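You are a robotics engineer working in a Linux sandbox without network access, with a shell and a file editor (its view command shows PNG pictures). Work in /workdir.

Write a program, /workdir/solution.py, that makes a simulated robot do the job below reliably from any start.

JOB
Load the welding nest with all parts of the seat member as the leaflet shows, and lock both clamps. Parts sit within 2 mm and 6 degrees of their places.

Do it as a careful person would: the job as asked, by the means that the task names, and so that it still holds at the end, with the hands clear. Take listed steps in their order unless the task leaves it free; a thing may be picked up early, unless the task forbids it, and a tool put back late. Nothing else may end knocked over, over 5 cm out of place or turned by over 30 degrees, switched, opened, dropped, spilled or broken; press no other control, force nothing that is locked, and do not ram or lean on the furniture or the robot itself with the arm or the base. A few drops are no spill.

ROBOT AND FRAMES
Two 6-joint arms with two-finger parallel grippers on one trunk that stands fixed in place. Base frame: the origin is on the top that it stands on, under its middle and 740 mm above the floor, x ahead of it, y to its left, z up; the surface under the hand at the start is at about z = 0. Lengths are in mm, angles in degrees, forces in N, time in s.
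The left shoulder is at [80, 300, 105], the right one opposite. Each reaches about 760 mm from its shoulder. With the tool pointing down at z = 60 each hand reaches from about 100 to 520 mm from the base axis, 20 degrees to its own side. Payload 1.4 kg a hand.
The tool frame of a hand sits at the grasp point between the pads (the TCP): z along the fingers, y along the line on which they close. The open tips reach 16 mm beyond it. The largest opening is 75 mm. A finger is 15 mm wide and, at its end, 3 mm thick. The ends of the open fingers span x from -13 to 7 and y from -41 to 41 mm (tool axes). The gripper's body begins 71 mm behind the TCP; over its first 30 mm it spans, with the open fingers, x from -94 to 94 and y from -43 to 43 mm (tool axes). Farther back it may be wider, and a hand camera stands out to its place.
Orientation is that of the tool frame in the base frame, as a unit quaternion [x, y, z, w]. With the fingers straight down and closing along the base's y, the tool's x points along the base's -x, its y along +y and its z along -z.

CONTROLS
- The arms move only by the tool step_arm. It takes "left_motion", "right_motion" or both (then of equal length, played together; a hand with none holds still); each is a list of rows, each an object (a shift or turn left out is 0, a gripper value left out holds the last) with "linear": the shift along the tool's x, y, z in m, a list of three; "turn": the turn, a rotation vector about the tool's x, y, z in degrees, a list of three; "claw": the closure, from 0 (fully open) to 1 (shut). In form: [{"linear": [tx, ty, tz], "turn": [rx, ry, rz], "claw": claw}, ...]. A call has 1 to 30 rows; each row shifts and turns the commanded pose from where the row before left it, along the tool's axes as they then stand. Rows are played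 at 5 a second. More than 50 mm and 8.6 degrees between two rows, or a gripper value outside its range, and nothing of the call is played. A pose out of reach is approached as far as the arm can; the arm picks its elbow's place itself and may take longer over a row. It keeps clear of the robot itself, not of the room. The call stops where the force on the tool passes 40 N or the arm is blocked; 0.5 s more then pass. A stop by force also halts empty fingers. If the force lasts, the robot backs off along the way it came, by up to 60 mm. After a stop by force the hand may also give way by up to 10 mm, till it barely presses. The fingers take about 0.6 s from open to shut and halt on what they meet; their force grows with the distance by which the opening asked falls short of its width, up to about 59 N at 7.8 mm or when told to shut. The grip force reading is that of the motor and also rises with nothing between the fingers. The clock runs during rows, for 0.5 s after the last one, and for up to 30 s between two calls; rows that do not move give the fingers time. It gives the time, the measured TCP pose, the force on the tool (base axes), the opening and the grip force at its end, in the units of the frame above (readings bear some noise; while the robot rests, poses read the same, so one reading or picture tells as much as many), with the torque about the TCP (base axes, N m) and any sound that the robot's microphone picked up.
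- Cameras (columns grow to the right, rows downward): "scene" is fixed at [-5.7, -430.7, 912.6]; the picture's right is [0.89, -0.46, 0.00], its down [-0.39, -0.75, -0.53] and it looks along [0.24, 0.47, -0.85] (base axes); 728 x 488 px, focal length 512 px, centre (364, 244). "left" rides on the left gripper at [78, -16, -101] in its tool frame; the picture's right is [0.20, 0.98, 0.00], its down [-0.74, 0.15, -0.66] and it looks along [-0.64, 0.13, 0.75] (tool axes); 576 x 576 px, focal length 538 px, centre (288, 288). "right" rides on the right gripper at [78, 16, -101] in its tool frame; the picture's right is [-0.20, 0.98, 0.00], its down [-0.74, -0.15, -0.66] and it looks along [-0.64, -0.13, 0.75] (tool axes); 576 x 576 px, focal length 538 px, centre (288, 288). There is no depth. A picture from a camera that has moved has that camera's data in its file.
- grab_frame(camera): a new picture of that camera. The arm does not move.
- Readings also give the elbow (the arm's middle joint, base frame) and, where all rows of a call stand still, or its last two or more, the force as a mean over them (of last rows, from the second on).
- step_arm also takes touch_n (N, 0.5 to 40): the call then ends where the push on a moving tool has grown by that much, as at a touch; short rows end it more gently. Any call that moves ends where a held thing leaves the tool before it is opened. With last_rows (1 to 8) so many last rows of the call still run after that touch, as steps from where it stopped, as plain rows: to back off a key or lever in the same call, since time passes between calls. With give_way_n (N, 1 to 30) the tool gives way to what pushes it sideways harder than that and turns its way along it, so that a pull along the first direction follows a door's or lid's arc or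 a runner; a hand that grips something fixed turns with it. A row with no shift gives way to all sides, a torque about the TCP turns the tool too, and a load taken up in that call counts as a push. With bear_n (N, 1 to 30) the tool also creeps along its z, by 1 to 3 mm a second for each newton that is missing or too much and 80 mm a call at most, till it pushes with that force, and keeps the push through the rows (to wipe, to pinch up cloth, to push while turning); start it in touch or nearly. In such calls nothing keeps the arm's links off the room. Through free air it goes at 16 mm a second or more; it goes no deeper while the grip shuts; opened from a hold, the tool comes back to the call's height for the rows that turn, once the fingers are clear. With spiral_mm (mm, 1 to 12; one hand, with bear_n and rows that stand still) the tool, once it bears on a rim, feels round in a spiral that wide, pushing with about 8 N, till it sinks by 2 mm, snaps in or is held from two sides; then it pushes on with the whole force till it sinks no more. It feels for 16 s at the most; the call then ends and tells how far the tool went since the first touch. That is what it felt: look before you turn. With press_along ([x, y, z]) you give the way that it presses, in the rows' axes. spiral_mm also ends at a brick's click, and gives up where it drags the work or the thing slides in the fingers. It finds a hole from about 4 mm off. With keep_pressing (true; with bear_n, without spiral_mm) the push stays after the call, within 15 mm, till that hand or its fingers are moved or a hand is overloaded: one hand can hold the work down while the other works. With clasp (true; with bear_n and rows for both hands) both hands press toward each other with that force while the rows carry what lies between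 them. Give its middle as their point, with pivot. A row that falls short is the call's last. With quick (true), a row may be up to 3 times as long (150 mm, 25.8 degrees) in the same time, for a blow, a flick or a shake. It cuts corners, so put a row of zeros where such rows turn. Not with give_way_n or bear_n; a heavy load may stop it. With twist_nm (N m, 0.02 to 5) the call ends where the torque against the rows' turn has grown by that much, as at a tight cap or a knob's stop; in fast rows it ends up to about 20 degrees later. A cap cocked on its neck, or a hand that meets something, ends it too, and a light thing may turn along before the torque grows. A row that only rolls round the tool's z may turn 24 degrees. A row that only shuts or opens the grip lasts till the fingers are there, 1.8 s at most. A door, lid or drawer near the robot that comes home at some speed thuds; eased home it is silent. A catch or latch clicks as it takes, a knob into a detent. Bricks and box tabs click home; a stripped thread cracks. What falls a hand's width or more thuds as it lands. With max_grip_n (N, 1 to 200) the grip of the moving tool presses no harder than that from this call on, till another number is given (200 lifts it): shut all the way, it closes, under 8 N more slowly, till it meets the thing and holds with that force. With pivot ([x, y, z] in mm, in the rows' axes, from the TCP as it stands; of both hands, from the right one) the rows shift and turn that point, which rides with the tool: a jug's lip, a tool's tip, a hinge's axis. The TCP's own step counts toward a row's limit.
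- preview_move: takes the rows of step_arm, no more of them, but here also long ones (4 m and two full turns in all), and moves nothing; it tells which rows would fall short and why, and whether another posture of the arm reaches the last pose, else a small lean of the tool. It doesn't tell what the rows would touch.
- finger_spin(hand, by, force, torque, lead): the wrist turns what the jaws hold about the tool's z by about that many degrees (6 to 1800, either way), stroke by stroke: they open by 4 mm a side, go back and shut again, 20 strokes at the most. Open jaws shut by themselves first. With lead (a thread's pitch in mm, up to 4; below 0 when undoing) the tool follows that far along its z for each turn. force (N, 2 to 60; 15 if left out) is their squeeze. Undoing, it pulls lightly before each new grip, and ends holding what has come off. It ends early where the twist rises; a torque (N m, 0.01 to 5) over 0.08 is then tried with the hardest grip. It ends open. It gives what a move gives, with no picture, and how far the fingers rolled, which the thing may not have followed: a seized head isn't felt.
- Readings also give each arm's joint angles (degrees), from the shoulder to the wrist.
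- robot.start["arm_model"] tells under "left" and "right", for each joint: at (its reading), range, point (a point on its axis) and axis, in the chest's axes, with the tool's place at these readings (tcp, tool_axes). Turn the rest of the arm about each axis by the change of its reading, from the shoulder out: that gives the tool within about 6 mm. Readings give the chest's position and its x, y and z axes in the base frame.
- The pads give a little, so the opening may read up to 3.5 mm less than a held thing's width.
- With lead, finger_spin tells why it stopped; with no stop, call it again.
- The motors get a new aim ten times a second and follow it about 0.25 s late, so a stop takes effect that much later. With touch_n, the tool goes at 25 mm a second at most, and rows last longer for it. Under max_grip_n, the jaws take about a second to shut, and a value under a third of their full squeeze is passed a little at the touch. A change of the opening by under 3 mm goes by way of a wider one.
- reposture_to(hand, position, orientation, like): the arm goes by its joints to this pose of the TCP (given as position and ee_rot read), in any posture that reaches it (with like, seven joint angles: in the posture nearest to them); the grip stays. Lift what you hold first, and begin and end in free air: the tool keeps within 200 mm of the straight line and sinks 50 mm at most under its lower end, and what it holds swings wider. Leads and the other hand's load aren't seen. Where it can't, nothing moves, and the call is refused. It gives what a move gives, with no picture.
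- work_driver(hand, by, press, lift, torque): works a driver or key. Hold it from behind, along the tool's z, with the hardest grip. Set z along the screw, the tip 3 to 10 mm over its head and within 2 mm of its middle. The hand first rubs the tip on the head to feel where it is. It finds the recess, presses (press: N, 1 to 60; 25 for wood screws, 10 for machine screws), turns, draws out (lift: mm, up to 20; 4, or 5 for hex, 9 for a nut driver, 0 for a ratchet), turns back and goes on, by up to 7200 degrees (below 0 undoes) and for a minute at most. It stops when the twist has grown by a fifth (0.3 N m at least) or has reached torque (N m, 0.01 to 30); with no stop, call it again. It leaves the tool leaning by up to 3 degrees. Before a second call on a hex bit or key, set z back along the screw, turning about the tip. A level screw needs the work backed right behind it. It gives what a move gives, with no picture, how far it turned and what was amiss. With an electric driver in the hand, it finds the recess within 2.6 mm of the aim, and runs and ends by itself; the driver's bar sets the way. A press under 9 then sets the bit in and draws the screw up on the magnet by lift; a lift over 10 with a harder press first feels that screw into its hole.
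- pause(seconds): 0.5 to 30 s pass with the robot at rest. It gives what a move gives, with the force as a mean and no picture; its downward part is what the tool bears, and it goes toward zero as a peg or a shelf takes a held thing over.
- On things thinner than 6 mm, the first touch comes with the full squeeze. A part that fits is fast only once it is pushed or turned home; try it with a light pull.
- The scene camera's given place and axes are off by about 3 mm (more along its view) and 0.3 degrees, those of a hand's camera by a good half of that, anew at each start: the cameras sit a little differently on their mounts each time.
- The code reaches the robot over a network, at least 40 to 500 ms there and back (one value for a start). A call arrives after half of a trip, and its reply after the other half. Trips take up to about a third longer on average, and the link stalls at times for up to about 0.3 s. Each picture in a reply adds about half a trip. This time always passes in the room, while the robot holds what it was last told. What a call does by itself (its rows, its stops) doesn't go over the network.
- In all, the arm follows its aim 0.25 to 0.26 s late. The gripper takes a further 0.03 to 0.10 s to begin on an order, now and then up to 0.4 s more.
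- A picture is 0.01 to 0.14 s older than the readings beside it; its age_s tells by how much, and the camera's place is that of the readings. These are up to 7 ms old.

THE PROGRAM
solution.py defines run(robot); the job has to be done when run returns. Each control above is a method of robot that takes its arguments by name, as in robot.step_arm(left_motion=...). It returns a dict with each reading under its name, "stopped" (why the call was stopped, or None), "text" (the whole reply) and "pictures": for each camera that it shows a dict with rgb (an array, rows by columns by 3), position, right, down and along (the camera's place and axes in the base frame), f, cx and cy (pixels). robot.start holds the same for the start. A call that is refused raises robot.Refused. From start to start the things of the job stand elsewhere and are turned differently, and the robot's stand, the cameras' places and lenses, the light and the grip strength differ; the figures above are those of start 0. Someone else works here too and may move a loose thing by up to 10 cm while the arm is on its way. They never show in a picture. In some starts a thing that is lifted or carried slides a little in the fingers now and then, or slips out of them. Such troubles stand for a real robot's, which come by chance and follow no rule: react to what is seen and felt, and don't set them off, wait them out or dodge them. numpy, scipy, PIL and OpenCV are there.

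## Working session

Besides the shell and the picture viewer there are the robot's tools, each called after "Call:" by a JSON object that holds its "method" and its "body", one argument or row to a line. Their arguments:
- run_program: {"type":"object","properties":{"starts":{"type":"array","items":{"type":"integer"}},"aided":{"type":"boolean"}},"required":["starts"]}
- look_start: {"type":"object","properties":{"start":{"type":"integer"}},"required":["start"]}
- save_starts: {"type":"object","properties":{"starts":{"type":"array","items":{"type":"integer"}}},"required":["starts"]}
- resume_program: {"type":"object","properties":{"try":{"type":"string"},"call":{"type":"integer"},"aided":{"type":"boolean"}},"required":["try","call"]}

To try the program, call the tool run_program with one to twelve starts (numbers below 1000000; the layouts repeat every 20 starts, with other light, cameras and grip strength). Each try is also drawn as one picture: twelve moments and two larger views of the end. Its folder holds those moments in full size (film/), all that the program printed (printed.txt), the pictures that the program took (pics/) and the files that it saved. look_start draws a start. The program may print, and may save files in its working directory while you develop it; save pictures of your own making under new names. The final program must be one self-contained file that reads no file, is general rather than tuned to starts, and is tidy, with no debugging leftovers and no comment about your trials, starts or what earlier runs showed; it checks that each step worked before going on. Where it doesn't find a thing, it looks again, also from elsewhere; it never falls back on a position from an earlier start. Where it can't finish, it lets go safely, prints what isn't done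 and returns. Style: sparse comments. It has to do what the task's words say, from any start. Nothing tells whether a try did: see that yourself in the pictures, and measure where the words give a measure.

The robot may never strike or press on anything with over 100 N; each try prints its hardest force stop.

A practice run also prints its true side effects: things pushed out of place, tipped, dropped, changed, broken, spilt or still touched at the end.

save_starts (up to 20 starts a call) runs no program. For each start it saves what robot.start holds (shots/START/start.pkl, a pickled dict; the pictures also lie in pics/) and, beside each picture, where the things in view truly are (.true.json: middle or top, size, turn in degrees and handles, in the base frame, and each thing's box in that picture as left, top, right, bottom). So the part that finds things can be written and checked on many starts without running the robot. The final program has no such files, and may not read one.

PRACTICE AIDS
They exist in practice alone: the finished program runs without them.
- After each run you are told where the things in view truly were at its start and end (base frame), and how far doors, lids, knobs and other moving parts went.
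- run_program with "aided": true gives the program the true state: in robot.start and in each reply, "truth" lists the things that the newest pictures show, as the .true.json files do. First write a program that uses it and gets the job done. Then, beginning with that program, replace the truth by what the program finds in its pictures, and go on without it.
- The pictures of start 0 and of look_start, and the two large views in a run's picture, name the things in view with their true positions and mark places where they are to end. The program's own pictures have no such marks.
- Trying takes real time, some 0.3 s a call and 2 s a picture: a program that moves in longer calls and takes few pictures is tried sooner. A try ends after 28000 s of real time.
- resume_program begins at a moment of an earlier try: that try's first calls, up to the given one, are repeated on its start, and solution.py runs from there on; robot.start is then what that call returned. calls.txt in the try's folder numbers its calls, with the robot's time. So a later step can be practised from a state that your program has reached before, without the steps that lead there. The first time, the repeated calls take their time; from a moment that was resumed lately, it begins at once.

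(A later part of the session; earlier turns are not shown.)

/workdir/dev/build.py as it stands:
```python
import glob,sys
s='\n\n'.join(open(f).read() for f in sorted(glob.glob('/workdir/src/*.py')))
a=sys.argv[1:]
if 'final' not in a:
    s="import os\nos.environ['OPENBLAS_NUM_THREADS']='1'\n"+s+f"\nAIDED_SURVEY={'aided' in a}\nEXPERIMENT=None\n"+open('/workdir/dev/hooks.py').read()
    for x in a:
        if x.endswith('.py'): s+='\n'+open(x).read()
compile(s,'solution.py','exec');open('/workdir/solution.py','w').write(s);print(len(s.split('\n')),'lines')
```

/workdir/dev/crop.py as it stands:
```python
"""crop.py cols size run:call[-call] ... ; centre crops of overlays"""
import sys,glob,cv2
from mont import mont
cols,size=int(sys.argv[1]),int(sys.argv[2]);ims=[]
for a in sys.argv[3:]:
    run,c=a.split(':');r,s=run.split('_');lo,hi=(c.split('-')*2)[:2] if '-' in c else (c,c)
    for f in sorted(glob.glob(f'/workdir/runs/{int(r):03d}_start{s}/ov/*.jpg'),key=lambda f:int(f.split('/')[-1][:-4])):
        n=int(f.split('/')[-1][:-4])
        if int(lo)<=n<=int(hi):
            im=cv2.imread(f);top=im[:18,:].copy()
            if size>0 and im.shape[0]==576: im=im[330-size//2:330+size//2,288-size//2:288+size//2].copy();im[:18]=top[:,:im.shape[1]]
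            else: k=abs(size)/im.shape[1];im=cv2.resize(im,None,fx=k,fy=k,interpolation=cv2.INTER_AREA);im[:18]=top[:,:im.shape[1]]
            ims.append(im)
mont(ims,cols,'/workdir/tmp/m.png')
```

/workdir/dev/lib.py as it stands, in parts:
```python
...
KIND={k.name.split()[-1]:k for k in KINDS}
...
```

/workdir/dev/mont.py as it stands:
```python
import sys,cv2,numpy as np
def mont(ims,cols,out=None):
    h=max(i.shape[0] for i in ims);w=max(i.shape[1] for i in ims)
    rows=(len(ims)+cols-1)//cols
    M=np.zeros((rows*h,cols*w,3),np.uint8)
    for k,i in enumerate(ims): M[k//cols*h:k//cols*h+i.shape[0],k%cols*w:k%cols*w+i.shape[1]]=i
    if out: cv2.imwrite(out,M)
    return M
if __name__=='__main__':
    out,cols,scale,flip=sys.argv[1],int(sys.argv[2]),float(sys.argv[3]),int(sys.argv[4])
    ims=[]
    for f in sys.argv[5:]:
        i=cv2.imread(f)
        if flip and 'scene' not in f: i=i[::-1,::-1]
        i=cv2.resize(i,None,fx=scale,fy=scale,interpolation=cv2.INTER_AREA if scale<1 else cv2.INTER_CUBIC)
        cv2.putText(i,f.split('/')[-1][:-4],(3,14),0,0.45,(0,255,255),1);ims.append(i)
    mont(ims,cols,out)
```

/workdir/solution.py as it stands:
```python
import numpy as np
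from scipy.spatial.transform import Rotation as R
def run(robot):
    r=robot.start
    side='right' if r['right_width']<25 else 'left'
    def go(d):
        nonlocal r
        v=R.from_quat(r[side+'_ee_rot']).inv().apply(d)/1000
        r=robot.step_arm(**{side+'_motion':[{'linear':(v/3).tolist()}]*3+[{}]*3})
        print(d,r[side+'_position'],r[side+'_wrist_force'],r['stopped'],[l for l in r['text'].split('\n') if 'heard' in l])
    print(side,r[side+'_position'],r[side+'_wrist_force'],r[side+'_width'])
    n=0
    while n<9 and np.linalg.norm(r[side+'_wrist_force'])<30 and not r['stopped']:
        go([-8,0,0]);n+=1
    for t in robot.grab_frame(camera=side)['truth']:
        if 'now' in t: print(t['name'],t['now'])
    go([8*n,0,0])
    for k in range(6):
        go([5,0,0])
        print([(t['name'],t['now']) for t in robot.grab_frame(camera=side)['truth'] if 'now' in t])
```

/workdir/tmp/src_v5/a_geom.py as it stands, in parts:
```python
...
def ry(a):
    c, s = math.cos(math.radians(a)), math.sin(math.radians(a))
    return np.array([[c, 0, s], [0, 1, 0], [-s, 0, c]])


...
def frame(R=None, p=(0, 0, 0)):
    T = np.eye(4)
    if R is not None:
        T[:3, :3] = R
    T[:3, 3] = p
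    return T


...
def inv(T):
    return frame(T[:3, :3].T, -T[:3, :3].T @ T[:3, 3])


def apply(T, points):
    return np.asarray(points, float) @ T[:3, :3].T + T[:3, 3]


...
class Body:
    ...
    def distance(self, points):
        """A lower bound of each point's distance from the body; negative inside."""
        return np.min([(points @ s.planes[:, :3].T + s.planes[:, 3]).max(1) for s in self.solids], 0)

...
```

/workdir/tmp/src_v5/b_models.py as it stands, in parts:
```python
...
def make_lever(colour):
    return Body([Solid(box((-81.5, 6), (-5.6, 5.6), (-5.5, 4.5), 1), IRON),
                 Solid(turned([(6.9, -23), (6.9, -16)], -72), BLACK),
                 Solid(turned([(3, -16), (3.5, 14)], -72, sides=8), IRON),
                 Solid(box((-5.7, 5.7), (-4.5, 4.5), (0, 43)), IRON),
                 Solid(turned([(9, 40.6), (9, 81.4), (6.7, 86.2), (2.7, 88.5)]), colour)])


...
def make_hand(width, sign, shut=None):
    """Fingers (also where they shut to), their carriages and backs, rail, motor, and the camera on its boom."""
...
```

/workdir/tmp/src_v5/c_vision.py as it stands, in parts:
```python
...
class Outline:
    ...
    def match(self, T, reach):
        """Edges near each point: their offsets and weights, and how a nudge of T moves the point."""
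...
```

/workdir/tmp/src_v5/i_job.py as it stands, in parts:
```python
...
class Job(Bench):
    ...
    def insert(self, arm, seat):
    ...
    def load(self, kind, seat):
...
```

```bash
cd /workdir; python3 dev/build.py; s(){ awk -F'[][ ]' "\$2>=$2 && \$2<=$3" runs/$1/log.txt | sed 's/ t[0-9]* c[0-9]*\]  */] /; s/  */ /g' | cut -c1-${4:-130}; }; s 029_start20 150 229 | grep -v "see nest\|anchor" | awk '/DELIVER|INSERT/{f=1} f' | head -70
```

```text
2252 lines
[156] DELIVER left 
[156] INSERT left 
[157] at [300.3 176.8 139.9] err [-1.2 0.9 -0.9] [ 0.4 0.3 -0.2] F [ 1.9 -3.5 2.9] w 16.8
[159] see tube 0.66 n93 d [ 0.4 -0.1 -0.3 -0.4 0.8 0.1] 
[160] at [303.1 175.2 125.7] err [-1.4 -0.9 -2.3] [ 0. 0.6 -0.3] F [-1.1 -1.8 1.7] w 16.8
[161] settle 0.8/2.0 in 1
[162] see tube 0.70 n87 d [ 0.4 0. -0.2 -0.7 0.5 0.1] 
[168] settle 0.3/0.9 in 6
[169] at [303.9 174.7 117. ] err [-1. -1.2 -1.7] [-0. 0.4 0. ] F [ 3.4 -3.5 2.2] w 16.5
[170] at [303.7 175.5 114.7] err [-1.2 -0.4 -0.5] [ 0.3 0.5 -0. ] F [ 1.8 -2.7 1.6] w 16.5
[171] at [303.8 175.5 110.1] err [-0.7 0.1 -0.7] [0.1 0.3 0.2] F [ 2.1 -3.6 0.9] w 16.5
[172] at [304.4 175.4 106.9] err [-0. 0.1 -0.2] [0.1 0.1 0.1] F [ 1.5 -4. 1.1] w 16.5
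[173] at [305.1 175.5 99. ] err [ 0.3 -0.4 1.8] [ 0. -0.2 -0.2] F [-0.7 -2.8 1.6] w 16.5
[174] at [305.1 175.6 93.2] err [ 0.1 -0.8 6.1] [-0.2 -0.3 -0.2] F [-3.4 -0.7 7.8] w 16.5
[175] at [305. 175.8 89.7] err [ 0.2 -0.2 12.7] [-0.4 -0.6 -0.1] F [-4. -1.8 15.1] w 16.5
[176] see tube 0.72 n87 d [ 0.1 -0.1 0.1 -0.4 -0.5 0.1] 
[177] at [305.5 177.2 122.3] err [-0.9 0.3 -2.2] [-0. 0.8 0.5] F [ 0. 1.2 -4.3] w 16.5
[178] at [303.7 176.6 127.5] err [-0.6 -0.1 -0.9] [ 0.2 0.5 -0.2] F [-1.4 -1.6 2.7] w 16.5
[179] settle 1.8/2.0 in 1
[180] see tube 0.71 n83 d [ 0.2 0. -0.3 -0.6 1.5 -0.1] 
[184] settle 0.5/0.9 in 4
[185] at [303.1 175.3 117.7] err [-1. -0.7 -1.1] [-0.1 0.4 -0.1] F [ 3.6 -3.3 1.8] w 16.5
[186] at [303.3 175.2 114.7] err [-1.1 -0.3 -0.3] [ 0. 0.4 -0.1] F [ 2.4 -1.8 2. ] w 16.5
[187] at [304.3 174.4 111.1] err [ 0. -0.8 -0.2] [-0.1 0.2 -0.3] F [ 2. -3.2 1.9] w 16.5
[188] at [303.9 174.8 107.4] err [-0.2 -0.1 0.5] [-0.1 0.1 -0.1] F [ 1.3 -1. 2. ] w 16.5
[189] at [304.5 175. 97.8] err [ 0.1 -0.6 0.5] [-0.1 -0.1 -0.1] F [-0.3 0.2 2.3] w 16.5
[190] at [304.7 175.2 93.7] err [ 0.3 -0.3 6.7] [-0.3 -0.4 0. ] F [-0.9 -1.4 8.4] w 16.5
[191] at [304.9 176.1 91.7] err [ 0. -0.4 14.7] [-0.1 -0.8 -0.2] F [-5.1 -1.9 15.3] w 16.5
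[192] see tube 0.71 n85 d [ 0. -0. 0. -0.1 0.1 0.1] 
[193] at [304.6 176.1 122.6] err [-1.1 0.3 -1.9] [-0.3 0.8 0.5] F [ 0.8 0. -3.7] w 16.5
[194] at [303.9 176.6 125.7] err [ 0.1 0.1 -2.6] [0.4 0.4 0.2] F [-0.5 -0.6 0.7] w 16.5
[194] settle 1.7/2.0 in 0
[195] see tube 0.72 n84 d [-0.3 0.1 -0. -0.1 0.5 -0. ] 
[200] settle 0.5/0.9 in 5
[201] at [304. 175.7 120.5] err [-0.4 0.5 1.3] [0.2 0.1 0.2] F [ 0.7 -1.1 2.1] w 16.5
[202] at [304.3 175.4 115.4] err [0. 0.1 0.4] [-0.1 -0.1 0.2] F [ 0.4 -3.5 2.4] w 16.5
[203] at [304. 175.9 111.4] err [-0.3 0.7 0.2] [ 0.1 0.1 -0. ] F [-0.5 0.2 1.3] w 16.5
[204] at [304.6 175.2 107.2] err [-0.1 -0.9 -0.3] [-0. 0.1 -0.1] F [ 0.2 -0.8 2.9] w 16.5
[205] at [304.8 174.8 97.1] err [ 0.8 -0. 0.1] [0.1 0.1 0.1] F [ 0.2 -0.1 3.8] w 16.5
[206] at [304.9 174.7 93. ] err [ 0.7 -0.6 6.1] [0. 0. 0.] F [-1.4 -1.3 8.6] w 16.5
[207] at [304.7 175. 90. ] err [ 0.3 -0.8 13.6] [-0.3 -0.5 -0.1] F [-4.3 -1.9 14.6] w 16.5
[208] see tube 0.71 n86 d [ 0. -0.1 0. 0. 0.3 -0. ] 
[209] at [303.7 177.3 123.7] err [-2.5 1.1 -1.2] [-0.3 1.1 0.3] F [ 0.7 2.2 -4.1] w 16.5
[210] at [302.6 176.8 127.4] err [-1.1 0.1 -0.7] [-0.3 0.4 0. ] F [-1.1 1. 1.9] w 16.5
[213] settle 1.2/2.0 in 3
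[214] see tube 0.71 n88 d [-0.5 0. 0.1 0. 0.2 0.1] 
[219] settle 0.1/0.9 in 5
[220] at [303.8 175.5 119.8] err [-0.5 0.7 0.7] [0.5 0.2 0.1] F [ 1. -3.5 2.1] w 16.5
[221] at [303.9 174.5 115.2] err [-0.1 -0.4 0.3] [ 0.3 0.1 -0.2] F [ 0.5 -3.6 1.4] w 16.5
[222] at [304. 174.8 111. ] err [-0.3 -0.5 0. ] [ 0.2 0.1 -0.2] F [ 1. -2.5 2.1] w 16.5
[223] at [304.5 175.2 108.5] err [ 0.2 -0.2 1.6] [-0. -0. 0.] F [ 1.3 -3.5 1.3] w 16.5
[224] at [305. 175.5 98.6] err [0.7 0.1 1.4] [-0.3 -0.2 0.1] F [-0.3 -1.3 2.7] w 16.5
[225] at [305.1 175.4 93.3] err [ 0.5 -0.7 6.4] [-0.3 -0.2 -0.1] F [-0.5 -0.6 9.3] w 16.5
[226] at [304.9 176. 91.3] err [ 0.7 0.3 14.6] [ 0.2 -1.2 -0.2] F [-4.3 -1.2 16.4] w 16.5
[227] see tube 0.72 n85 d [-0.4 -0. 0.1 0.2 0.7 0.1] 
[228] at [305.2 175.7 121.9] err [-0.7 -0.5 -2.6] [-0.6 0.4 0.5] F [ 0.1 -0.8 -3.7] w 16.5
[228] TROUBLE in insert : the crush tube does not go onto the pins
[228] TROUBLE in deliver : the crush tube does not go onto the pins
[228] RECOVER
```

```bash
cd /workdir; for r in 21 24 25 26 28 31; do echo == $r; grep -B9 -A0 "TROUBLE in fetch : the yellow weld nut is not" runs/029_start$r/log.txt | grep "plan\|review\|TROUBLE" | sed 's/ t[0-9]* c[0-9]*\]  */] /; s/  */ /g' | cut -c1-130; done
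```

```text
== 21
[570] review scene [1, 2, 1, 1, 2, 4] doubt 529
[570] plan nut [477.4 7.5 -0.1 -0. -0. 34.8] 29 right w19 square cost 9 at [ 6. 0. 19.] z [-6.2 0. -7.9] q [ 20.9 45.3 -10.2 41. 3
[574] review right [1, 2, 1, 1, 2, 4] doubt 524
[574] TROUBLE in fetch : the yellow weld nut is not where it was
== 24
[459] review scene [1, 2, 1, 1, 2, 4] doubt 341
[459] plan nut [459.8 258. -0. 0. -0. -3.6] 96 left w22 cost 12 at [ 4. 3. 19.] z [-4.6 -2.6 -8.5] q [-22.3 44. -11. 68.3 27.1 66.
[459] plan nut [161.9 261.2 0.1 0. 0. 14. ] 12 left w19 square cost 0 at [ 1. 0. 19.] z [-1.4 0. -9.9] q [ -5.2 -15.9 54. 58.2 -5.
[463] review left [1, 2, 1, 1, 2, 4] doubt 341
[463] TROUBLE in fetch : the yellow weld nut is not where it was
== 25
[320] review scene [1, 2, 1, 1, 2, 4] doubt 368
[320] plan nut [503.7 353.4 0. -0. 0. -3.7] 43 left w19 square cost 2 at [ 2. 0. 19.] z [-2.8 0. -9.6] q [ -3.5 52.5 -34.1 77.7 13
[320] plan nut [252.4 83.1 0.1 -0. -0. 7.2] 1 left w19 square cost 6 at [ 5. 0. 19.] z [-5.3 0. -8.5] q [-78.5 3.6 47.5 34.3 31.4 
[324] review left NEW nut(251,83;0.85) [1, 2, 1, 1, 2, 5] doubt 362
[324] TROUBLE in fetch : the yellow weld nut is not where it was
[325] review scene [1, 2, 1, 1, 2, 5] doubt 357
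[325] plan nut [503.5 353.7 0. -0. 0. -3.5] 42 left w19 square cost 2 at [ 2. 0. 19.] z [-2.8 0. -9.6] q [ -3.9 52.8 -33.9 77.1 14
[325] plan nut [386.4 106.1 -0. 0. 0. 10.6] 3 left w19 square cost 6 at [ 5. 0. 19.] z [-5.3 0. -8.5] q [-50.4 43.7 -9.6 71.7 27.5
[328] review left NEW nut(385,105;0.87) [1, 2, 1, 1, 2, 6] doubt 355
[328] TROUBLE in fetch : the yellow weld nut is not where it was
[359] review scene [1, 2, 1, 1, 2, 5] doubt 467
[359] plan nut [384.5 105.6 -0.1 0.1 -0.1 12.7] 109 left w19 square cost 2 at [ 2. 0. 19.] z [-2.8 0. -9.6] q [-45.2 34.1 -2. 63.1
[359] plan nut [503.1 353.9 0. -0. 0. -3.3] 10 left w19 square cost 2 at [ 2. 0. 19.] z [-2.8 0. -9.6] q [ -3.6 51.9 -32.9 76.7 13
[363] review left [1, 2, 1, 1, 2, 5] doubt 464
[363] TROUBLE in fetch : the yellow weld nut is not where it was
== 26
[585] review scene [1, 2, 1, 1, 2, 4] doubt 248
[585] plan nut [472.9 181.5 -0. 0. -0. 28.1] 115 left w19 square cost 3 at [-4. 0. 19.] z [ 4.1 0. -9.1] q [-11. 39.9 -16.5 67.3 -
[590] review left [1, 2, 1, 1, 2, 4] doubt 246
[590] TROUBLE in fetch : the yellow weld nut is not where it was
== 28
[604] review scene [1, 2, 1, 1, 2, 4] doubt 765
[604] plan nut [496.9 122.1 0. 0. -0. -0.6] 2 left w19 square cost 2 at [ 2. 0. 19.] z [-2.8 0. -9.6] q [-34.4 49.1 -28. 69.9 17.9
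[609] review left NEW nut(497,124;0.88) [1, 2, 1, 1, 2, 5] doubt 763
[609] TROUBLE in fetch : the yellow weld nut is not where it was
[673] review scene [1, 2, 1, 1, 2, 4] doubt 824
[673] plan nut [498.1 122.9 -0. -0. -0. 2.1] 2 left w19 square cost 2 at [ 2. 0. 19.] z [-2.8 0. -9.6] q [-34.5 50.6 -30.7 71.7 17
[677] review left NEW nut(498,124;0.89) [1, 2, 1, 1, 2, 5] doubt 820
[677] TROUBLE in fetch : the yellow weld nut is not where it was
== 31
[568] review scene [1, 2, 1, 1, 2, 4] doubt 605
[568] plan nut [ 125.2 -219.8 0. -0. -0. 34.8] 56 right w22 cost 6 at [ 1. 1. 19.] z [-1.2 -0.7 -9.9] q [ 32.5 -20.2 56.2 58.6 5.4
[575] review right [1, 2, 1, 1, 2, 4] doubt 603
[575] TROUBLE in fetch : the yellow weld nut is not where it was
```

```bash
cd /workdir; cat > dev/s.sh <<'EOF'
#!/bin/bash
# s.sh 029_20 from to [width]
awk -F'[][ ]' "\$2>=$2 && \$2<=$3" /workdir/runs/${1%_*}_start${1#*_}/log.txt | sed 's/ t[0-9]* c[0-9]*\]  */] /; s/  */ /g' | cut -c1-${4:-130}
EOF
chmod +x dev/s.sh; dev/s.sh 029_25 321 335 170; echo; dev/s.sh 029_21 571 578; echo; dev/s.sh 029_24 461 465;  echo; dev/s.sh 029_20 140 155 190 | grep "plan\|width"; dev/s.sh 029_20 229 275 190 | grep "plan\|width\|stop\|SEAT"; python3 dev/crop.py 3 -420 029_20:170-177 029_25:324-324 029_25:328-328
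```

```text
[322] anchor [-0.2 -0.1 -0.1]
[324] see nut 0.85 n75 d [-0.1 -1.4 -5.3 -2.8 -4.5 -2. ] 
[324] see nut 0.86 n92 d [ 0.4 -0.1 -6.1 -1.2 -3.6 -0.1] 
[324] review left NEW nut(251,83;0.85) [1, 2, 1, 1, 2, 5] doubt 362
[324] TROUBLE in fetch : the yellow weld nut is not where it was
[324] RECOVER
[324] FETCH yellow weld nut 
[325] review scene [1, 2, 1, 1, 2, 5] doubt 357
[325] plan nut [503.5 353.7 0. -0. 0. -3.5] 42 left w19 square cost 2 at [ 2. 0. 19.] z [-2.8 0. -9.6] q [ -3.9 52.8 -33.9 77.1 14.1 57. ] give 58
[325] plan nut [386.4 106.1 -0. 0. 0. 10.6] 3 left w19 square cost 6 at [ 5. 0. 19.] z [-5.3 0. -8.5] q [-50.4 43.7 -9.6 71.7 27.5 53. ] give 0
[327] anchor [-0.4 -0.1 0.1]
[328] see nut 0.88 n81 d [ 1. -0.2 -6.9 2.3 -6.1 2.3] 
[328] see nut 0.93 n47 d [-0.1 -0.1 0.3 0.7 -4.3 -0. ] 
[328] review left NEW nut(385,105;0.87) [1, 2, 1, 1, 2, 6] doubt 355
[328] TROUBLE in fetch : the yellow weld nut is not where it was
[328] RECOVER
[328] FETCH yellow weld nut 
[329] see nut 0.00 n0 d [ 44.3 -123.6 -90.8 -5.7 3.8 -1. ] 
[329] review scene GONE nut(252,83;0.68) [1, 2, 1, 1, 2, 5] doubt 561
[329] plan nut [384.4 105.6 -0.1 0.1 -0.1 12.7] 116 left w19 square cost 6 at [ 5. 0. 19.] z [-5.3 0. -8.5] q [-50.2 44.7 -11. 73.1 27.4 50.4] give 0
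[329] plan nut [251.9 83.6 0. -0. -0. 5.5] 1 left w19 square cost 6 at [ 5. 0. 19.] z [-5.3 0. -8.5] q [-79.1 2.4 50.2 31. 32.6 94.5] give 0
[331] anchor [ 0.1 -0.2 -0. ]
[332] see nut 0.87 n75 d [ 1.2 -0.9 -4.5 -3.1 -5. 0. ] 
[332] review left [1, 2, 1, 1, 2, 5] doubt 491
[332] PICK left 
[334] settle 1.3/2.5 in 1
[335] see nut 0.84 n85 d [-0.3 -0.9 -4.6 -0.1 -0.1 -0.3] 

[572] anchor [-0. -0.1 -0.4]
[574] see nest 0.66 n189 d [ 0.8 0.9 1.1 0.8 0.2 -0. ] 
[574] see nut 0.85 n95 d [-1.9 2.3 -7.1 -0.5 2.2 -3.2] 
[574] see nut 0.00 n0 d [-0.2 -0. -6.1 -0.4 2.3 -0. ] 
[574] review right [1, 2, 1, 1, 2, 4] doubt 524
[574] TROUBLE in fetch : the yellow weld nut is not where it was
[574] RECOVER
[578] anchor [-0.1 -0.2 -0. ]

[461] anchor [-0.4 -1.3 -0. ]
[463] see nest 0.65 n239 d [-4.4 -2. 0.7 -0.1 0.6 -0.3] 
[463] see nut 0.83 n92 d [ 4.8 3.8 -5.8 1.4 -0.8 -12. ] 
[463] review left [1, 2, 1, 1, 2, 4] doubt 341
[463] TROUBLE in fetch : the yellow weld nut is not where it was
[463] RECOVER
[465] anchor [-1.2 1.4 -1. ]

[153] width 16.8
[232] stop [180. 600. 0. 0. -0. 15.]
[241] plan tube [179.8 600.1 0. 0. -0. 15.6] 1 left w18 square cost 0 at [-1. 0. 31.] z [ 1.4 0. -9.9] q [69.1 16.2 16.4 48.2 -0. -5.9] give 0
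[253] width 16.8
```

```bash
cd /workdir; cat src/e_filter.py src/g_room.py
```

```text
# ---------------------------------------------------------------- what is where

class Estimate:
    """One Kalman filter over the errors of arms and cameras and the poses of things."""

    def __init__(self):
        self.mean, self.covariance = np.zeros(0), np.zeros((0, 0))

    def add(self, spread):
        index = len(self.mean) + np.arange(len(spread))
        self.mean = np.r_[self.mean, np.zeros(len(spread))]
        self.covariance = block_diag(self.covariance, np.diag(np.square(spread)))
        return index

    def fade(self, index, spread, keep=0.0):
        self.mean[index] *= keep
        self.covariance[index] *= keep
        self.covariance[:, index] *= keep
        self.covariance[index, index] += (1 - keep ** 2) * np.square(spread)

    def observe(self, view, camera, thing, others, least, **search):
        """Look for a thing where it should be; a fit that scores at least so much updates the filter."""
        seen = inv(camera.pose()) @ thing.pose()
        H = np.zeros((6, len(self.mean)))
        for k in set(camera.states()) ^ set(thing.states()):
            self.mean[k] += 0.01
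            H[:, k] = 100 * gap(seen, inv(camera.pose()) @ thing.pose())
            self.mean[k] -= 0.01
        size, sight = norm(thing.body.high - thing.body.low), inv(seen)[:3, 3]
        blur = 0.15 + norm(sight) / 1500
        noise = blur ** 2 * block_diag(np.eye(3) + np.outer(sight, sight) * (2 / size) ** 2, np.eye(3) * (120 / size) ** 2)
        prior = H @ self.covariance @ H.T + noise
        view.pose = camera.pose()
        fit = locate(view, thing.body, thing.pose(), prior, others, **search)
        if fit.score >= least:
            gain = self.covariance @ H.T @ np.linalg.inv(prior)
            posterior = np.linalg.inv(np.linalg.inv(prior) + fit.information)
            self.mean += gain @ gap(thing.pose(), fit.pose)
            self.covariance -= gain @ (prior - posterior) @ gain.T
            self.covariance = (self.covariance + self.covariance.T) / 2
            view.pose = camera.pose()
        return fit


class Thing:
    """Something whose pose, on the table or on its parent, the filter follows."""

    def __init__(self, estimate, body, pose, spread, parent=None):
        self.estimate, self.body, self.index = estimate, body, estimate.add(spread)
        self.base, self.parent = pose, parent

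    def put(self, pose, spread, parent=None):
        self.base, self.parent = pose, parent
        self.estimate.fade(self.index, spread)

    def loosen(self, spread):
        self.estimate.covariance[self.index, self.index] += np.square(spread)

    def states(self):
        return [*self.index, *(self.parent.states() if self.parent else ())]

    def local(self):
        return nudge(self.base, self.estimate.mean[self.index])

    def pose(self):
        return self.parent.pose() @ self.local() if self.parent else self.local()

    def cloud(self):
        return apply(self.pose(), self.body.cloud)
# ---------------------------------------------------------------- keeping clear

def tightness(clearance):
    return np.interp(clearance, (-15, -3, 0, 3, 8, 15, 30), (600, 220, 110, 50, 16, 4, 0))


def lowest(hand, T):
    """A hand's height above the table, with an allowance for how far its rear may be off."""
    return (apply(T, hand.points)[:, 2] + 0.04 * np.minimum(hand.points[:, 2], 0)).min()


class Room:
    """The points that one arm has to keep clear of."""

    POSTURES = ((-10, -11, 79), (-16, 14, 78), (-33, 30, 84), (-38, 0, 84), (14, -32, 80), (8, -12, 82), (-5, -35, 84))

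    def __init__(self, arm, clouds):
        self.arm, self.cloud = arm, np.vstack(clouds)
        self.tall = self.cloud[self.cloud[:, 2] > 95]
        self.cloud = np.vstack([self.cloud, capsule_cloud(*arm.column())])

    def clearance(self, q, hand):
        """How far the hand is from things, and how far above the table."""
        T, links = self.arm.pose(q), self.arm.links(q)
        corners = apply(T, hand.points)
        near = self.cloud[((self.cloud > corners.min(0) - 60) & (self.cloud < corners.max(0) + 60)).all(1)]
        gaps = [hand.distance(apply(inv(T), near)), off_segment(corners, *links[0][:2]) - 47]
        gaps += [off_segment(self.tall, a, b) - radius for a, b, radius in links]
        return np.concatenate(gaps).min(initial=60), lowest(hand, T)

    def effort(self, exact, rough, hand):
        """How awkward it is to work at the exact poses, coming from the rough one."""
        if any(self.arm.joints(T, -4, 0) is None for T in exact):
            return math.inf
        qs, gaps = [], []
        for T in [*exact, nudge(exact[-1], gap(exact[-1], rough) / 2), rough]:
            qs.append(self.arm.joints(T, 2.5, 1) if len(qs) < len(exact) else self.arm.joints_near(T, 1))
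            if qs[-1] is None or np.abs(qs[-1] - qs[0]).max() > 70:
                return math.inf
            room, height = self.clearance(qs[-1], hand)
            if room < -3 or height < 0.5:
                return math.inf
            gaps.append(room)
        return 30 / min(map(self.arm.leeway, qs[:len(exact)])) + tightness(min(gaps)) + max(map(stretch, qs)) ** 2 / 20

    def way_out(self):
        """The clearest way back along the fingers, veering aside where that helps."""
        T, hand, best = self.arm.pose(), self.arm.hand(), (math.inf, [None])
        for veer, yaw in [(0, 0), *itertools.product((10, 22, 40), range(0, 360, 30))]:
            if best[0] > veer:
                path = [self.arm.joints_near(shift(*rz(yaw) @ (share * veer, 0, 0)) @ back(T, distance))
                        for share, distance in ((0.25, 10), (0.6, 20), (0.9, 32), (1, 46), (1, 62))]
                if all(q is not None for q in path):
                    best = least([best, (veer + sum(tightness(self.clearance(q, hand)[0]) for q in path), path)])
        return best[1]

    def passable(self, a, b, hand, ends, margin):
        length = np.abs(b - a) @ (9, 9, 9, 6, 5, 3)
        s = 0
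        while s < length:
            q = a + (b - a) * s / length
            need = min(margin, *(gap_there - 2 + margin * np.abs(q - end).max() / 30 for end, gap_there in ends))
            spare = min(self.clearance(q, hand)) - need
            if spare < 0:
                return False
            s += 20 + 1.5 * spare
        return True

    def route(self, goal, hand):
        """A free way to the goal, on which a part is carried no higher than it need be."""
        start = self.arm.q
        ends = [(q, min(self.clearance(q, hand))) for q in (start, goal)]
        nodes = [start, goal]
        for T in map(self.arm.pose, (start, goal)):
            near = [away(T, distance) for away in (up, back) for distance in (40, 90, 150)]
            if self.arm.held:
                near += [shift(*rz(yaw) @ (distance, 0, 15)) @ T for yaw in range(0, 360, 45) for distance in (60, 150)]
            nodes += [self.arm.joints_near(X, 1) for X in near]
        swings, rolls = (start[0], (start[0] + goal[0]) / 2, goal[0]), (start[5], goal[5])
        nodes += [np.r_[swing, posture, 0, roll] for swing in swings for posture in self.POSTURES for roll in rolls]
        nodes = np.array([q for q in nodes if q is not None])
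        costs = norm((nodes[:, None] - nodes) * (1.5, 1.5, 1.5, 1, 1, 0.5), 2) + 8
        if self.arm.held:
            heights = np.array([self.arm.pose(q)[2, 3] for q in nodes])
            costs *= heights[:, None] + heights
        for margin in (28, 16, 6, 0):
            lengths, checked = costs.copy(), set()
            while (before := dijkstra(lengths, indices=0, return_predecessors=True)[1])[1] >= 0:
                path = [1]
                while path[0]:
                    path.insert(0, before[path[0]])
                for a, b in sorted(set(zip(path, path[1:])) - checked):
                    if not self.passable(nodes[a], nodes[b], hand, ends, margin):
                        lengths[a, b] = lengths[b, a] = 0
                        break
                    checked.add((a, b))
                else:
                    return list(nodes[path[1:]])
        raise Trouble('no free way')
```

View /workdir/tmp/m.png

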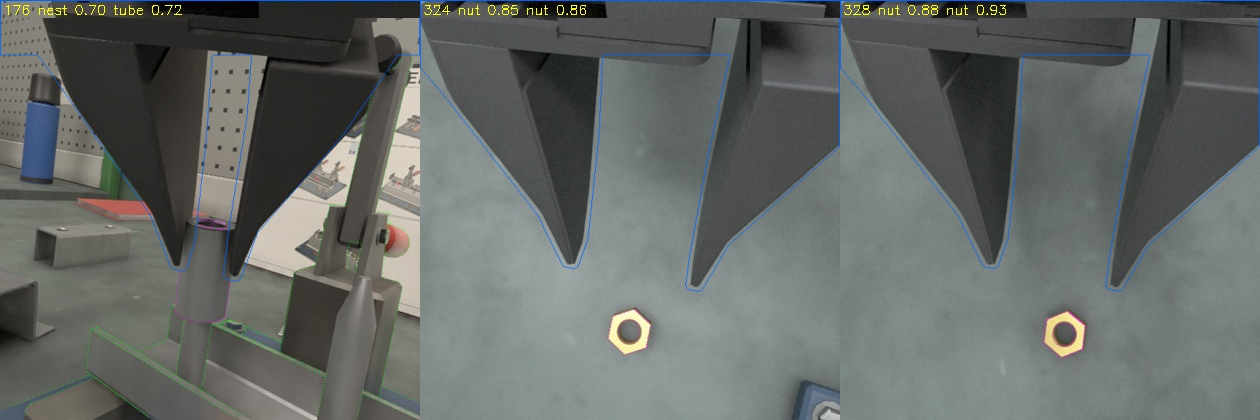

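```bash
cd /workdir; cat dev/lib.py | head -40; grep "plan tube" runs/029_start20/log.txt | cut -c1-220; for x in "029_28 225 247" "029_21 298 317" "028_19 305 324"; do echo "== $x"; dev/s.sh $x | grep -v "see nest" | tail -9; done; python3 dev/crop.py 3 -420 029_28:244-247 029_21:314-317 028_19:321-324
```

```text
import os
os.environ['OPENBLAS_NUM_THREADS']='1'
import glob,pickle,sys,json,time
for _f in sorted(glob.glob('/workdir/src/*.py')): exec(compile(open(_f).read(),_f,'exec'))
np.set_printoptions(precision=2,suppress=True,linewidth=190)
from mont import mont
def draw(view,items,scale=1,others=(),gamma=0.7,spacing=3,flip=True):
    im=(255*(view.rgb/255)**gamma).astype(np.uint8)[...,::-1].copy()
    e=view.blind^ndimage.binary_erosion(view.blind); im[e]=(255,100,0)
    im=cv2.resize(im,None,fx=scale,fy=scale,interpolation=cv2.INTER_CUBIC)
    cols=[(0,255,0),(0,0,255),(255,0,255),(0,255,255),(255,255,0)]
    for k,(b,T) in enumerate(items):
        o=Outline(view,b,T,list(others)+[x for x in items if x[1] is not T],spacing)
        for u,v in (view.project(apply(T,o.points))+0.5)*scale:
            if 0<=u<im.shape[1] and 0<=v<im.shape[0]: im[int(v),int(u)]=cols[k%5]
    return im[::-1,::-1].copy() if flip and view.width==view.height else im
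def load_view(run,v,pose=None):
    f=v['file']
    p=json.load(open(f[:-3]+'json'));p['rgb']=cv2.imread(f)[...,::-1]
    w=View(p,v['pose'] if pose is None else pose);w.blind=np.unpackbits(v['blind']).reshape(w.blind.shape).astype(bool);return w
def log_of(run):
    L=pickle.load(open(f'/workdir/runs/{run}/log.pkl','rb'));fs=sorted(glob.glob(f'/workdir/runs/{run}/pics/*.png'),key=lambda f:int(f.split('/')[-1].split('_')[0]))
    for v,f in zip(L['views'][::-1],fs[::-1]): v['file']=f;assert v['name'] in f
    return L
KIND={k.name.split()[-1]:k for k in KINDS}
def true_pose(t,kind):
    R=rz(t['yaw']);return frame(R,(np.array(t['centre'])-R@(kind.body.low+kind.body.high)/2)*(1,1,0))
[93 t170 c28]   plan tube [ 313.3 -234.9   -0.    -0.    -0.    10.7] 2 right w18 square cost 0 at [ 1.  0. 31.] z [-1.4  0.  -9.9] q [-0.3  2.9 35.3 52.1  7.9 78.1] give 1
[132 t238 c35]   plan tube [ 465.5 -148.9   -0.     0.    -0.     1. ] 8 left w18 square cost 9 at [-6.  0. 31.] z [ 6.2  0.  -7.9] q [-48.2  53.4 -37.3  33.7   1.8  -2.9] give 7
[241 t420 c51]   plan tube [179.8 600.1   0.    0.   -0.   15.6] 1 left w18 square cost 0 at [-1.  0. 31.] z [ 1.4  0.  -9.9] q [69.1 16.2 16.4 48.2 -0.  -5.9] give 0
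== 029_28 225 247
[242] at [315. 382.4 128. ] err [3.7 1.9 6.6] [ 0.8 -1.4 -0.1] F [-2. 1.2 4.9] w 16.4
[243] at [317. 385.3 116.9] err [5.3 5.8 4.9] [ 1.9 -1.6 0.2] F [0. 1.1 2.8] w 16.4
[244] at [317.9 386.2 107. ] err [6.1 7.2 5.6] [ 2.3 -2.2 0.2] F [2.5 0.4 3.5] w 16.4
[245] at [319.6 385.7 104.3] err [ 8.2 5.3 13. ] [ 0.9 -3.2 -0.2] F [1.7 0.2 5.5] w 16.4
[246] see tube 0.68 n57 d [-0.2 0.1 3.3 -0. -0.2 0. ] 
[247] at [319.9 385.3 136.2] err [-0.8 -0.1 -1.7] [-0. 0.6 -0. ] F [-0.1 0. -3.7] w 16.4
[247] TROUBLE in insert : the crush tube does not go onto the pins
[247] TROUBLE in deliver : the crush tube does not go onto the pins
[247] RECOVER
== 029_21 298 317
[312] settle 0.9/0.9 in 7
[313] at [312.7 -50.8 110. ] err [0.2 0. 2. ] [-0. 0.1 0. ] F [ 0.3 -0.3 2.1] w 35.2
[314] at [313.1 -51.5 109.3] err [-0. -2. 6.2] [-0.4 -0.2 -0.1] F [ 1.7 -0.1 9. ] w 35.2
[315] at [313.2 -52.1 108.4] err [ 0.7 -1.2 9.6] [-0.6 -0.4 -0. ] F [ 0.8 -0.1 11.7] w 35.2
[316] see bracket 0.55 n207 d [ 0.9 -0. 0.3 0. 1. 0.2] 
[317] at [314.2 -52.2 112.7] err [-0.7 -0.1 -0.9] [0. 0.2 0. ] F [-5.4 4.5 -4.2] w 35.2
[317] TROUBLE in insert : the seat bracket does not go onto the pins
[317] TROUBLE in deliver : the seat bracket does not go onto the pins
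[317] RECOVER
== 028_19 305 324
[319] at [ 316.4 -197.9 88.1] err [ 1.1 -2. 2. ] [-0.3 -0.4 -0.1] F [ 8.3 -10. 0.9] w 49.9
[320] at [ 316.7 -197.9 84.8] err [ 1.4 -2.1 3.1] [-0.5 -0.4 -0.1] F [ 7.5 -9.6 1.1] w 49.9
[321] at [ 316.7 -197.9 84.4] err [ 2.7 -1.5 6.7] [-0.9 -0.6 0.1] F [ 6.9 -9.5 2.1] w 49.9
[322] at [ 317.9 -200.2 83.4] err [ 2.8 -4.3 9. ] [-1.3 -0.8 0.3] F [ 5. -5.6 7.3] w 49.9
[323] see pressing 0.65 n132 d [-0.4 0. -0. -0.2 0.5 0.2] vs truth [-2.4 2.9 -1.7] tilt 0
[324] at [ 320.2 -202. 97.6] err [ 0.4 -2.3 4.1] [-0.6 -0.4 0.1] F [-6.8 9.9 -4.6] w 49.9
[324] TROUBLE in insert : the flanged pressing does not go onto the pins
[324] TROUBLE in deliver : the flanged pressing does not go onto the pins
[324] RECOVER
```

View /workdir/tmp/m.png

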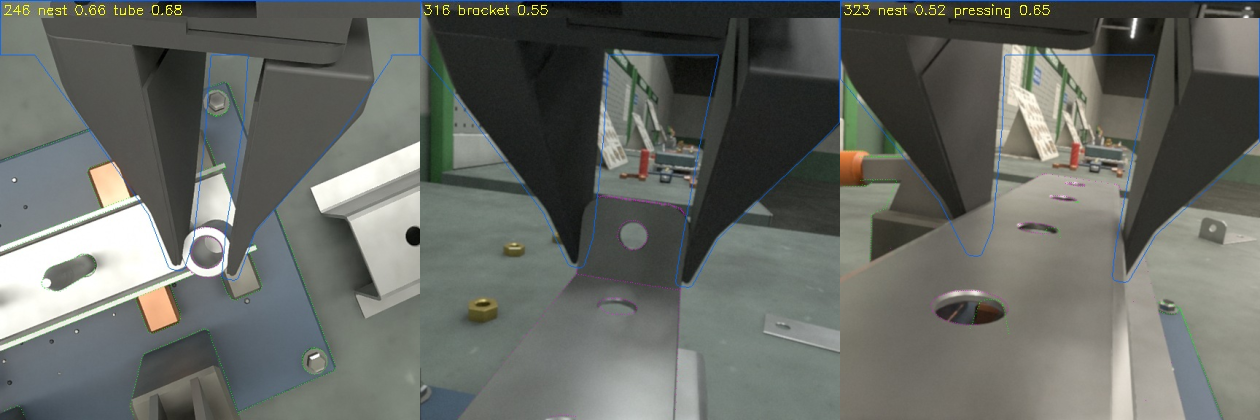

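```bash
cd /workdir; cat > dev/ins.py <<'EOF'
import sys;sys.path.insert(0,'/workdir/dev')
from lib import *
import re,collections
S=collections.defaultdict(list)
for d in sorted(glob.glob('runs/0*')):
    if int(d[5:8])<int(sys.argv[1]) or not os.path.exists(d+'/log.pkl'): continue
    L=pickle.load(open(d+'/log.pkl','rb'));V={v['n']:v for v in L['views']}
    cur=None
    for l in open(d+'/log.txt'):
        m=re.match(r'\[(\d+) ',l)
        if not m: continue
        n=int(m[1])
        if ' LOAD ' in l: kind=l.split()[-1]
        if ' INSERT ' in l: cur=dict(run=d[5:8]+'_'+d[14:],n=n,kind=kind,tries=0,side=l.split()[-1],down=None,nest=0,fail=0)
        if cur:
            if '/0.9' in l:
                cur['tries']+=1
                if cur['down'] is None:
                    v=V[max(k for k in V if k<=n)];cur['down']=math.degrees(math.acos(-v['pose'][2,2]));cur['nest']=sum(o['count'] for o in v['obs'] if o['name']=='nest' and o['score']>.42)
            if 'TROUBLE in insert' in l or ' SEAT ' in l:
                cur['fail']='go onto' in l
                if cur['down'] is not None and (cur['fail'] or 'SEAT' in l): S[cur['kind'],int(cur['down']//10*10)].append(cur)
                cur=None
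for kind in KIND:
    print(kind,' '.join(f"{k[1]}°:{len(v)}/{sum(c['tries']>1 for c in v)}/{sum(c['fail'] for c in v)}" for k,v in sorted(S.items()) if k[0]==kind))
A=[c for v in S.values() for c in v]
for lo,hi in((0,1),(1,150),(150,300),(300,600),(600,9999)): 
    v=[c for c in A if lo<=c['nest']<hi];print(lo,hi,len(v),sum(c['tries']>1 for c in v),sum(c['fail'] for c in v))
for c in A:
    if c['tries']>1: print(c['run'],c['n'],c['kind'],c['tries'],round(c['down']),c['nest'],'FAIL'*c['fail'],end='; ')
EOF
python3 dev/ins.py 20; echo; dev/s.sh 029_28 178 215 | grep -v "see nest" | head -32
```

```text
channel 30°:1/0/0 40°:2/0/0 50°:34/2/0
tube 0°:2/2/1 10°:4/3/2 20°:5/0/0 30°:2/0/0 40°:47/0/0 50°:3/0/0 60°:7/1/0 70°:3/0/0 80°:2/2/2 90°:1/0/0
stiffener 20°:1/0/0 30°:1/0/0 40°:3/0/0 50°:7/0/0 60°:14/0/0 70°:3/0/0 80°:3/0/0
pressing 10°:5/0/0 20°:2/0/0 30°:5/0/0 40°:5/0/0 50°:8/0/0 60°:1/0/0 70°:6/3/1 80°:1/1/0
bracket 20°:3/0/0 30°:14/0/0 40°:23/0/0 50°:19/2/0 60°:3/0/0 70°:3/1/1
nut 0°:5/0/0 10°:5/0/0 20°:30/0/0 30°:22/0/0 40°:8/1/0 50°:10/0/0 60°:6/0/0 70°:30/0/0 80°:8/0/0 90°:2/0/0
0 1 6 1 0
1 150 6 2 1
150 300 71 4 1
300 600 77 2 2
600 9999 209 9 3
029_20 56 channel 2 56 273 ; 029_24 78 channel 2 57 193 ; 020_18 135 tube 4 3 741 ; 029_28 185 tube 4 4 717 FAIL; 020_7 319 pressing 3 73 140 ; 028_19 224 pressing 4 75 216 FAIL; 029_30 196 pressing 3 75 183 ; 021_2 81 tube 2 68 827 ; 029_21 359 bracket 2 57 824 ; 029_26 390 bracket 2 56 811 ; 025_16 144 tube 4 81 408 FAIL; 029_20 156 tube 4 82 426 FAIL; 026_1 813 nut 2 48 1193 ; 026_1 199 tube 4 15 664 FAIL; 026_1 318 tube 3 14 631 ; 027_22 272 tube 4 13 609 FAIL; 027_23 471 pressing 3 82 0 ; 029_21 257 bracket 4 73 86 FAIL; 
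[178] see tube 0.88 n58 d [-5.6 0.8 -6.7 2.3 6.8 -0.4] 
[181] anchor [-0.1 0.1 -0. ]
[182] clamp red clamp False 98.0 truth []
[182] see lever 0.76 n66 d [ 0.1 -0.2 -0.4 0.1 -0.2 -0. ] 
[182] clamp orange clamp True 98.0 truth []
[184] anchor [ 0. -0.7 0.2]
[185] see lever 0.85 n111 d [ 2.2 -1.8 -0.2 -0.1 -0.7 -0.3] 
[185] clamp red clamp True 98.0 truth []
[185] see lever 0.87 n69 d [-0.8 0.7 -1.5 -0.3 -1. 0.1] 
[185] clamp orange clamp True 98.0 truth []
[185] DELIVER left 
[185] INSERT left 
[187] at [308.8 381.4 152.3] err [ 0.6 0.9 -2. ] [-0. 0.5 -0.2] F [2.4 3.2 2. ] w 16.4
[188] anchor [-0.4 -0.4 -1.1]
[189] see tube 0.81 n59 d [ 0. -0.1 1.6 0.1 -0.4 -0. ] 
[190] at [310. 380.5 140.6] err [-0.5 -0.2 0.3] [ 0. -0. -0.1] F [-1.9 0.1 2.3] w 16.4
[190] settle 1.7/2.0 in 0
[191] see tube 0.79 n60 d [-0.1 -0. 1.5 -0.1 0.2 0. ] 
[196] settle 0.8/0.9 in 5
[197] at [310.6 382.9 133.2] err [-0.3 1.5 1.6] [ 0.2 -0.5 0.1] F [-2.6 0.4 0.7] w 16.4
[198] at [309.9 382.5 128.6] err [-1. 1.5 1.9] [ 0.1 -0.4 0.3] F [-1.7 1.3 4.9] w 16.4
[199] at [311.8 382.1 127.5] err [1. 1. 5.3] [ 0.2 -1.2 -0. ] F [-2.5 2.4 4.9] w 16.4
[200] at [313.6 381.8 127.3] err [2.6 1.2 8.6] [ 0.3 -1.7 -0.2] F [-2.6 -0.9 6.4] w 16.4
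[201] see tube 0.69 n58 d [-0.1 0.1 2. -0.1 0.3 -0.1] 
[202] at [314.9 380. 133.7] err [-0.3 1.1 -1.9] [-0.4 0.4 0. ] F [-2. -2.1 -2.3] w 16.4
[203] at [308.6 379.9 135.9] err [-1.9 0.2 -3.1] [-0.2 0.3 0. ] F [-0.2 1.3 1. ] w 16.4
[204] settle 1.5/2.0 in 1
[205] see tube 0.83 n57 d [ 0.4 0. -1.7 -0. -0.7 0.2] 
[208] settle 0.9/0.9 in 3
[209] at [310.3 380.6 131.1] err [-0.8 -0.1 0.1] [ 0.1 0.1 -0.1] F [-0.1 1.4 2.1] w 16.4
[210] at [310.5 380.4 127.9] err [-0.5 -0.3 1.3] [ 0.2 -0.2 -0.1] F [-1.2 -0.4 2.3] w 16.4
[211] at [310.6 379. 123.1] err [-0.4 -1.7 0.5] [-0.6 -0.2 -0.1] F [-1.3 1.6 2.3] w 16.4
```

```bash
cd /workdir; cat > dev/clr.py <<'EOF'
import sys;sys.path.insert(0,'/workdir/dev')
from lib import *
for run,ns in (('029_start20',(162,176,192,208)),('025_start16',range(144,200))):
    L=pickle.load(open(f'runs/{run}/log.pkl','rb'))
    for v in L['views']:
        if v['n'] in ns and v['name']!='scene':
            i=v['name']=='right';o=[o for o in v['obs'] if o['name']=='nest'][0]
            T=v['tool'][i];N=o['fit'];h=make_hand(round(v['w'][i]),1-2*i)
            out=[]
            for y in(54,-54):
                c=apply(inv(T)@N@frame(ry(98),(72,y,93)),make_lever(RED).cloud);d=h.distance(c);out+=[d.min().round(1),c[d.argmin()]]
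            print(run,v['n'],(inv(N)@T)[:3,3],(inv(N)@T)[:3,2],*out)
EOF
python3 dev/clr.py; dev/s.sh 025_16 150 166 | grep " at "; grep -n "class Body" -A42 src/a_geom.py
```

```text
029_start20 162 [ -6.93  76.4  126.17] [ 0.57  0.33 -0.75] 35.2 [-64.34 -46.73   1.96] 96.1 [ -23.65 -140.09  -34.  ]
029_start20 176 [-6.26 76.58 89.93] [ 0.6   0.33 -0.73] 28.8 [-90.12 -55.16 -30.25] 90.3 [ -47.19 -140.61  -57.36]
029_start20 192 [-6.58 76.13 92.06] [ 0.6   0.35 -0.72] 32.1 [-90.03 -54.04 -26.88] 89.6 [ -48.3  -139.5   -55.77]
029_start20 208 [-6.35 76.24 90.84] [ 0.6   0.35 -0.72] 31.0 [-90.6  -54.15 -27.98] 89.8 [ -48.72 -139.49  -57.  ]
[157] at [312.7 176. 114.5] err [-0.2 -1.2 -6.2] [-0.7 0.6 -0.1] F [4.3 9.2 1.6] w 16.4
[158] at [313.2 175.9 112.6] err [-0.1 -1. -4.3] [-0.7 0.5 0. ] F [2.7 7.5 1.6] w 16.4
[159] at [314. 176.6 107.7] err [ 0.6 -0.3 -5.2] [-0.6 0.3 -0.1] F [3.8 9.1 1.3] w 16.4
[160] at [314.1 176.6 103.7] err [ 0.8 -0.2 -5.1] [-0.7 0.2 -0. ] F [3.4 8.7 2.1] w 16.4
[161] at [314.3 177.1 95.2] err [ 1. 0.3 -3.7] [-0.6 0.1 -0.1] F [3.6 8.6 2.2] w 16.4
[162] at [313.9 176.9 92.8] err [0.4 0.3 3.9] [ 0.4 -0.3 -0. ] F [3.9 8. 3. ] w 16.4
[163] at [313.1 177.4 89.9] err [ 0.1 0.4 10.9] [ 0.3 -0.4 -0. ] F [0.6 1.5 9.1] w 16.4
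[165] at [314.4 178.1 116.9] err [ 0.5 -0.3 -9.8] [-0.8 0.4 -0.1] F [-2.6 -7. -3.8] w 16.4
[166] at [310.9 177.6 126.9] err [-1.7 -0.6 -2.6] [-0.2 0.2 0.1] F [3. 6.3 1.9] w 16.7
143:class Body:
144-    """Convex solids, and round holes given as (centre, normal, radius). Long edges count less in a fit."""
145-
146-    def __init__(self, solids, holes=(), crease=55, long_edge=500):
147-        self.solids, self.long_edge = solids, long_edge
148-        shared = {}
149-        for solid in solids:
150-            for p, q, *normals in solid.edges:
151-                shared.setdefault(tuple(sorted([tuple(p.round(3)), tuple(q.round(3))])), []).extend(normals)
152-        edges = []
153-        for (p, q), normals in shared.items():
154-            outer = [n for n in normals if all(n @ m > -0.9999 for m in normals)]
155-            if len(outer) >= 2 and outer[0] @ outer[1] < 0.9999:
156-                edges.append(np.r_[p, q, outer[0], outer[1], outer[0] @ outer[1] < math.cos(math.radians(crease))])
157-        for centre, normal, radius in holes:
158-            side = unit(np.cross(normal, (1, 2, 3)))
159-            a = np.linspace(0, 2 * np.pi, 25)[:, None]
160-            ring = centre + radius * (np.cos(a) * side + np.sin(a) * np.cross(normal, side))
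161-            edges += [np.r_[p, q, normal, normal, 1] for p, q in zip(ring, ring[1:])]
162-        self.edges = np.array(edges)
163-        self.points = np.vstack([s.points for s in solids])
164-        self.low, self.high = self.points.min(0), self.points.max(0)
165-        dots = np.vstack([np.linspace(e[:3], e[3:6], 2 + int(norm(e[3:6] - e[:3]) / 7)) for e in self.edges])
166-        self.cloud = dots[np.unique(np.rint(dots / 3), axis=0, return_index=True)[1]]
167-
168-    def distance(self, points):
169-        """A lower bound of each point's distance from the body; negative inside."""
170-        return np.min([(points @ s.planes[:, :3].T + s.planes[:, 3]).max(1) for s in self.solids], 0)
171-
172-    def joined(self, other, T):
173-        both = copy.copy(self)
174-        e = other.edges
175-        moved = np.c_[apply(T, e[:, :3]), apply(T, e[:, 3:6]), e[:, 6:9] @ T[:3, :3].T, e[:, 9:12] @ T[:3, :3].T, e[:, 12]]
176-        both.solids = self.solids + [Solid(apply(T, s.points), s.material) for s in other.solids]
177-        both.edges = np.vstack([self.edges, moved])
178-        both.points = np.vstack([self.points, apply(T, other.points)])
179-        both.cloud = np.vstack([self.cloud, apply(T, other.cloud)])
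180-        return bothTraceback (most recent call last):
  File "/workdir/dev/clr.py", line 7, in <module>
    i=v['name']=='right';o=[o for o in v['obs'] if o['name']=='nest'][0]
                           ~~~~~~~~~~~~~~~~~~~~~~~~~~~~~~~~~~~~~~~~~~^^^
IndexError: list index out of range
```

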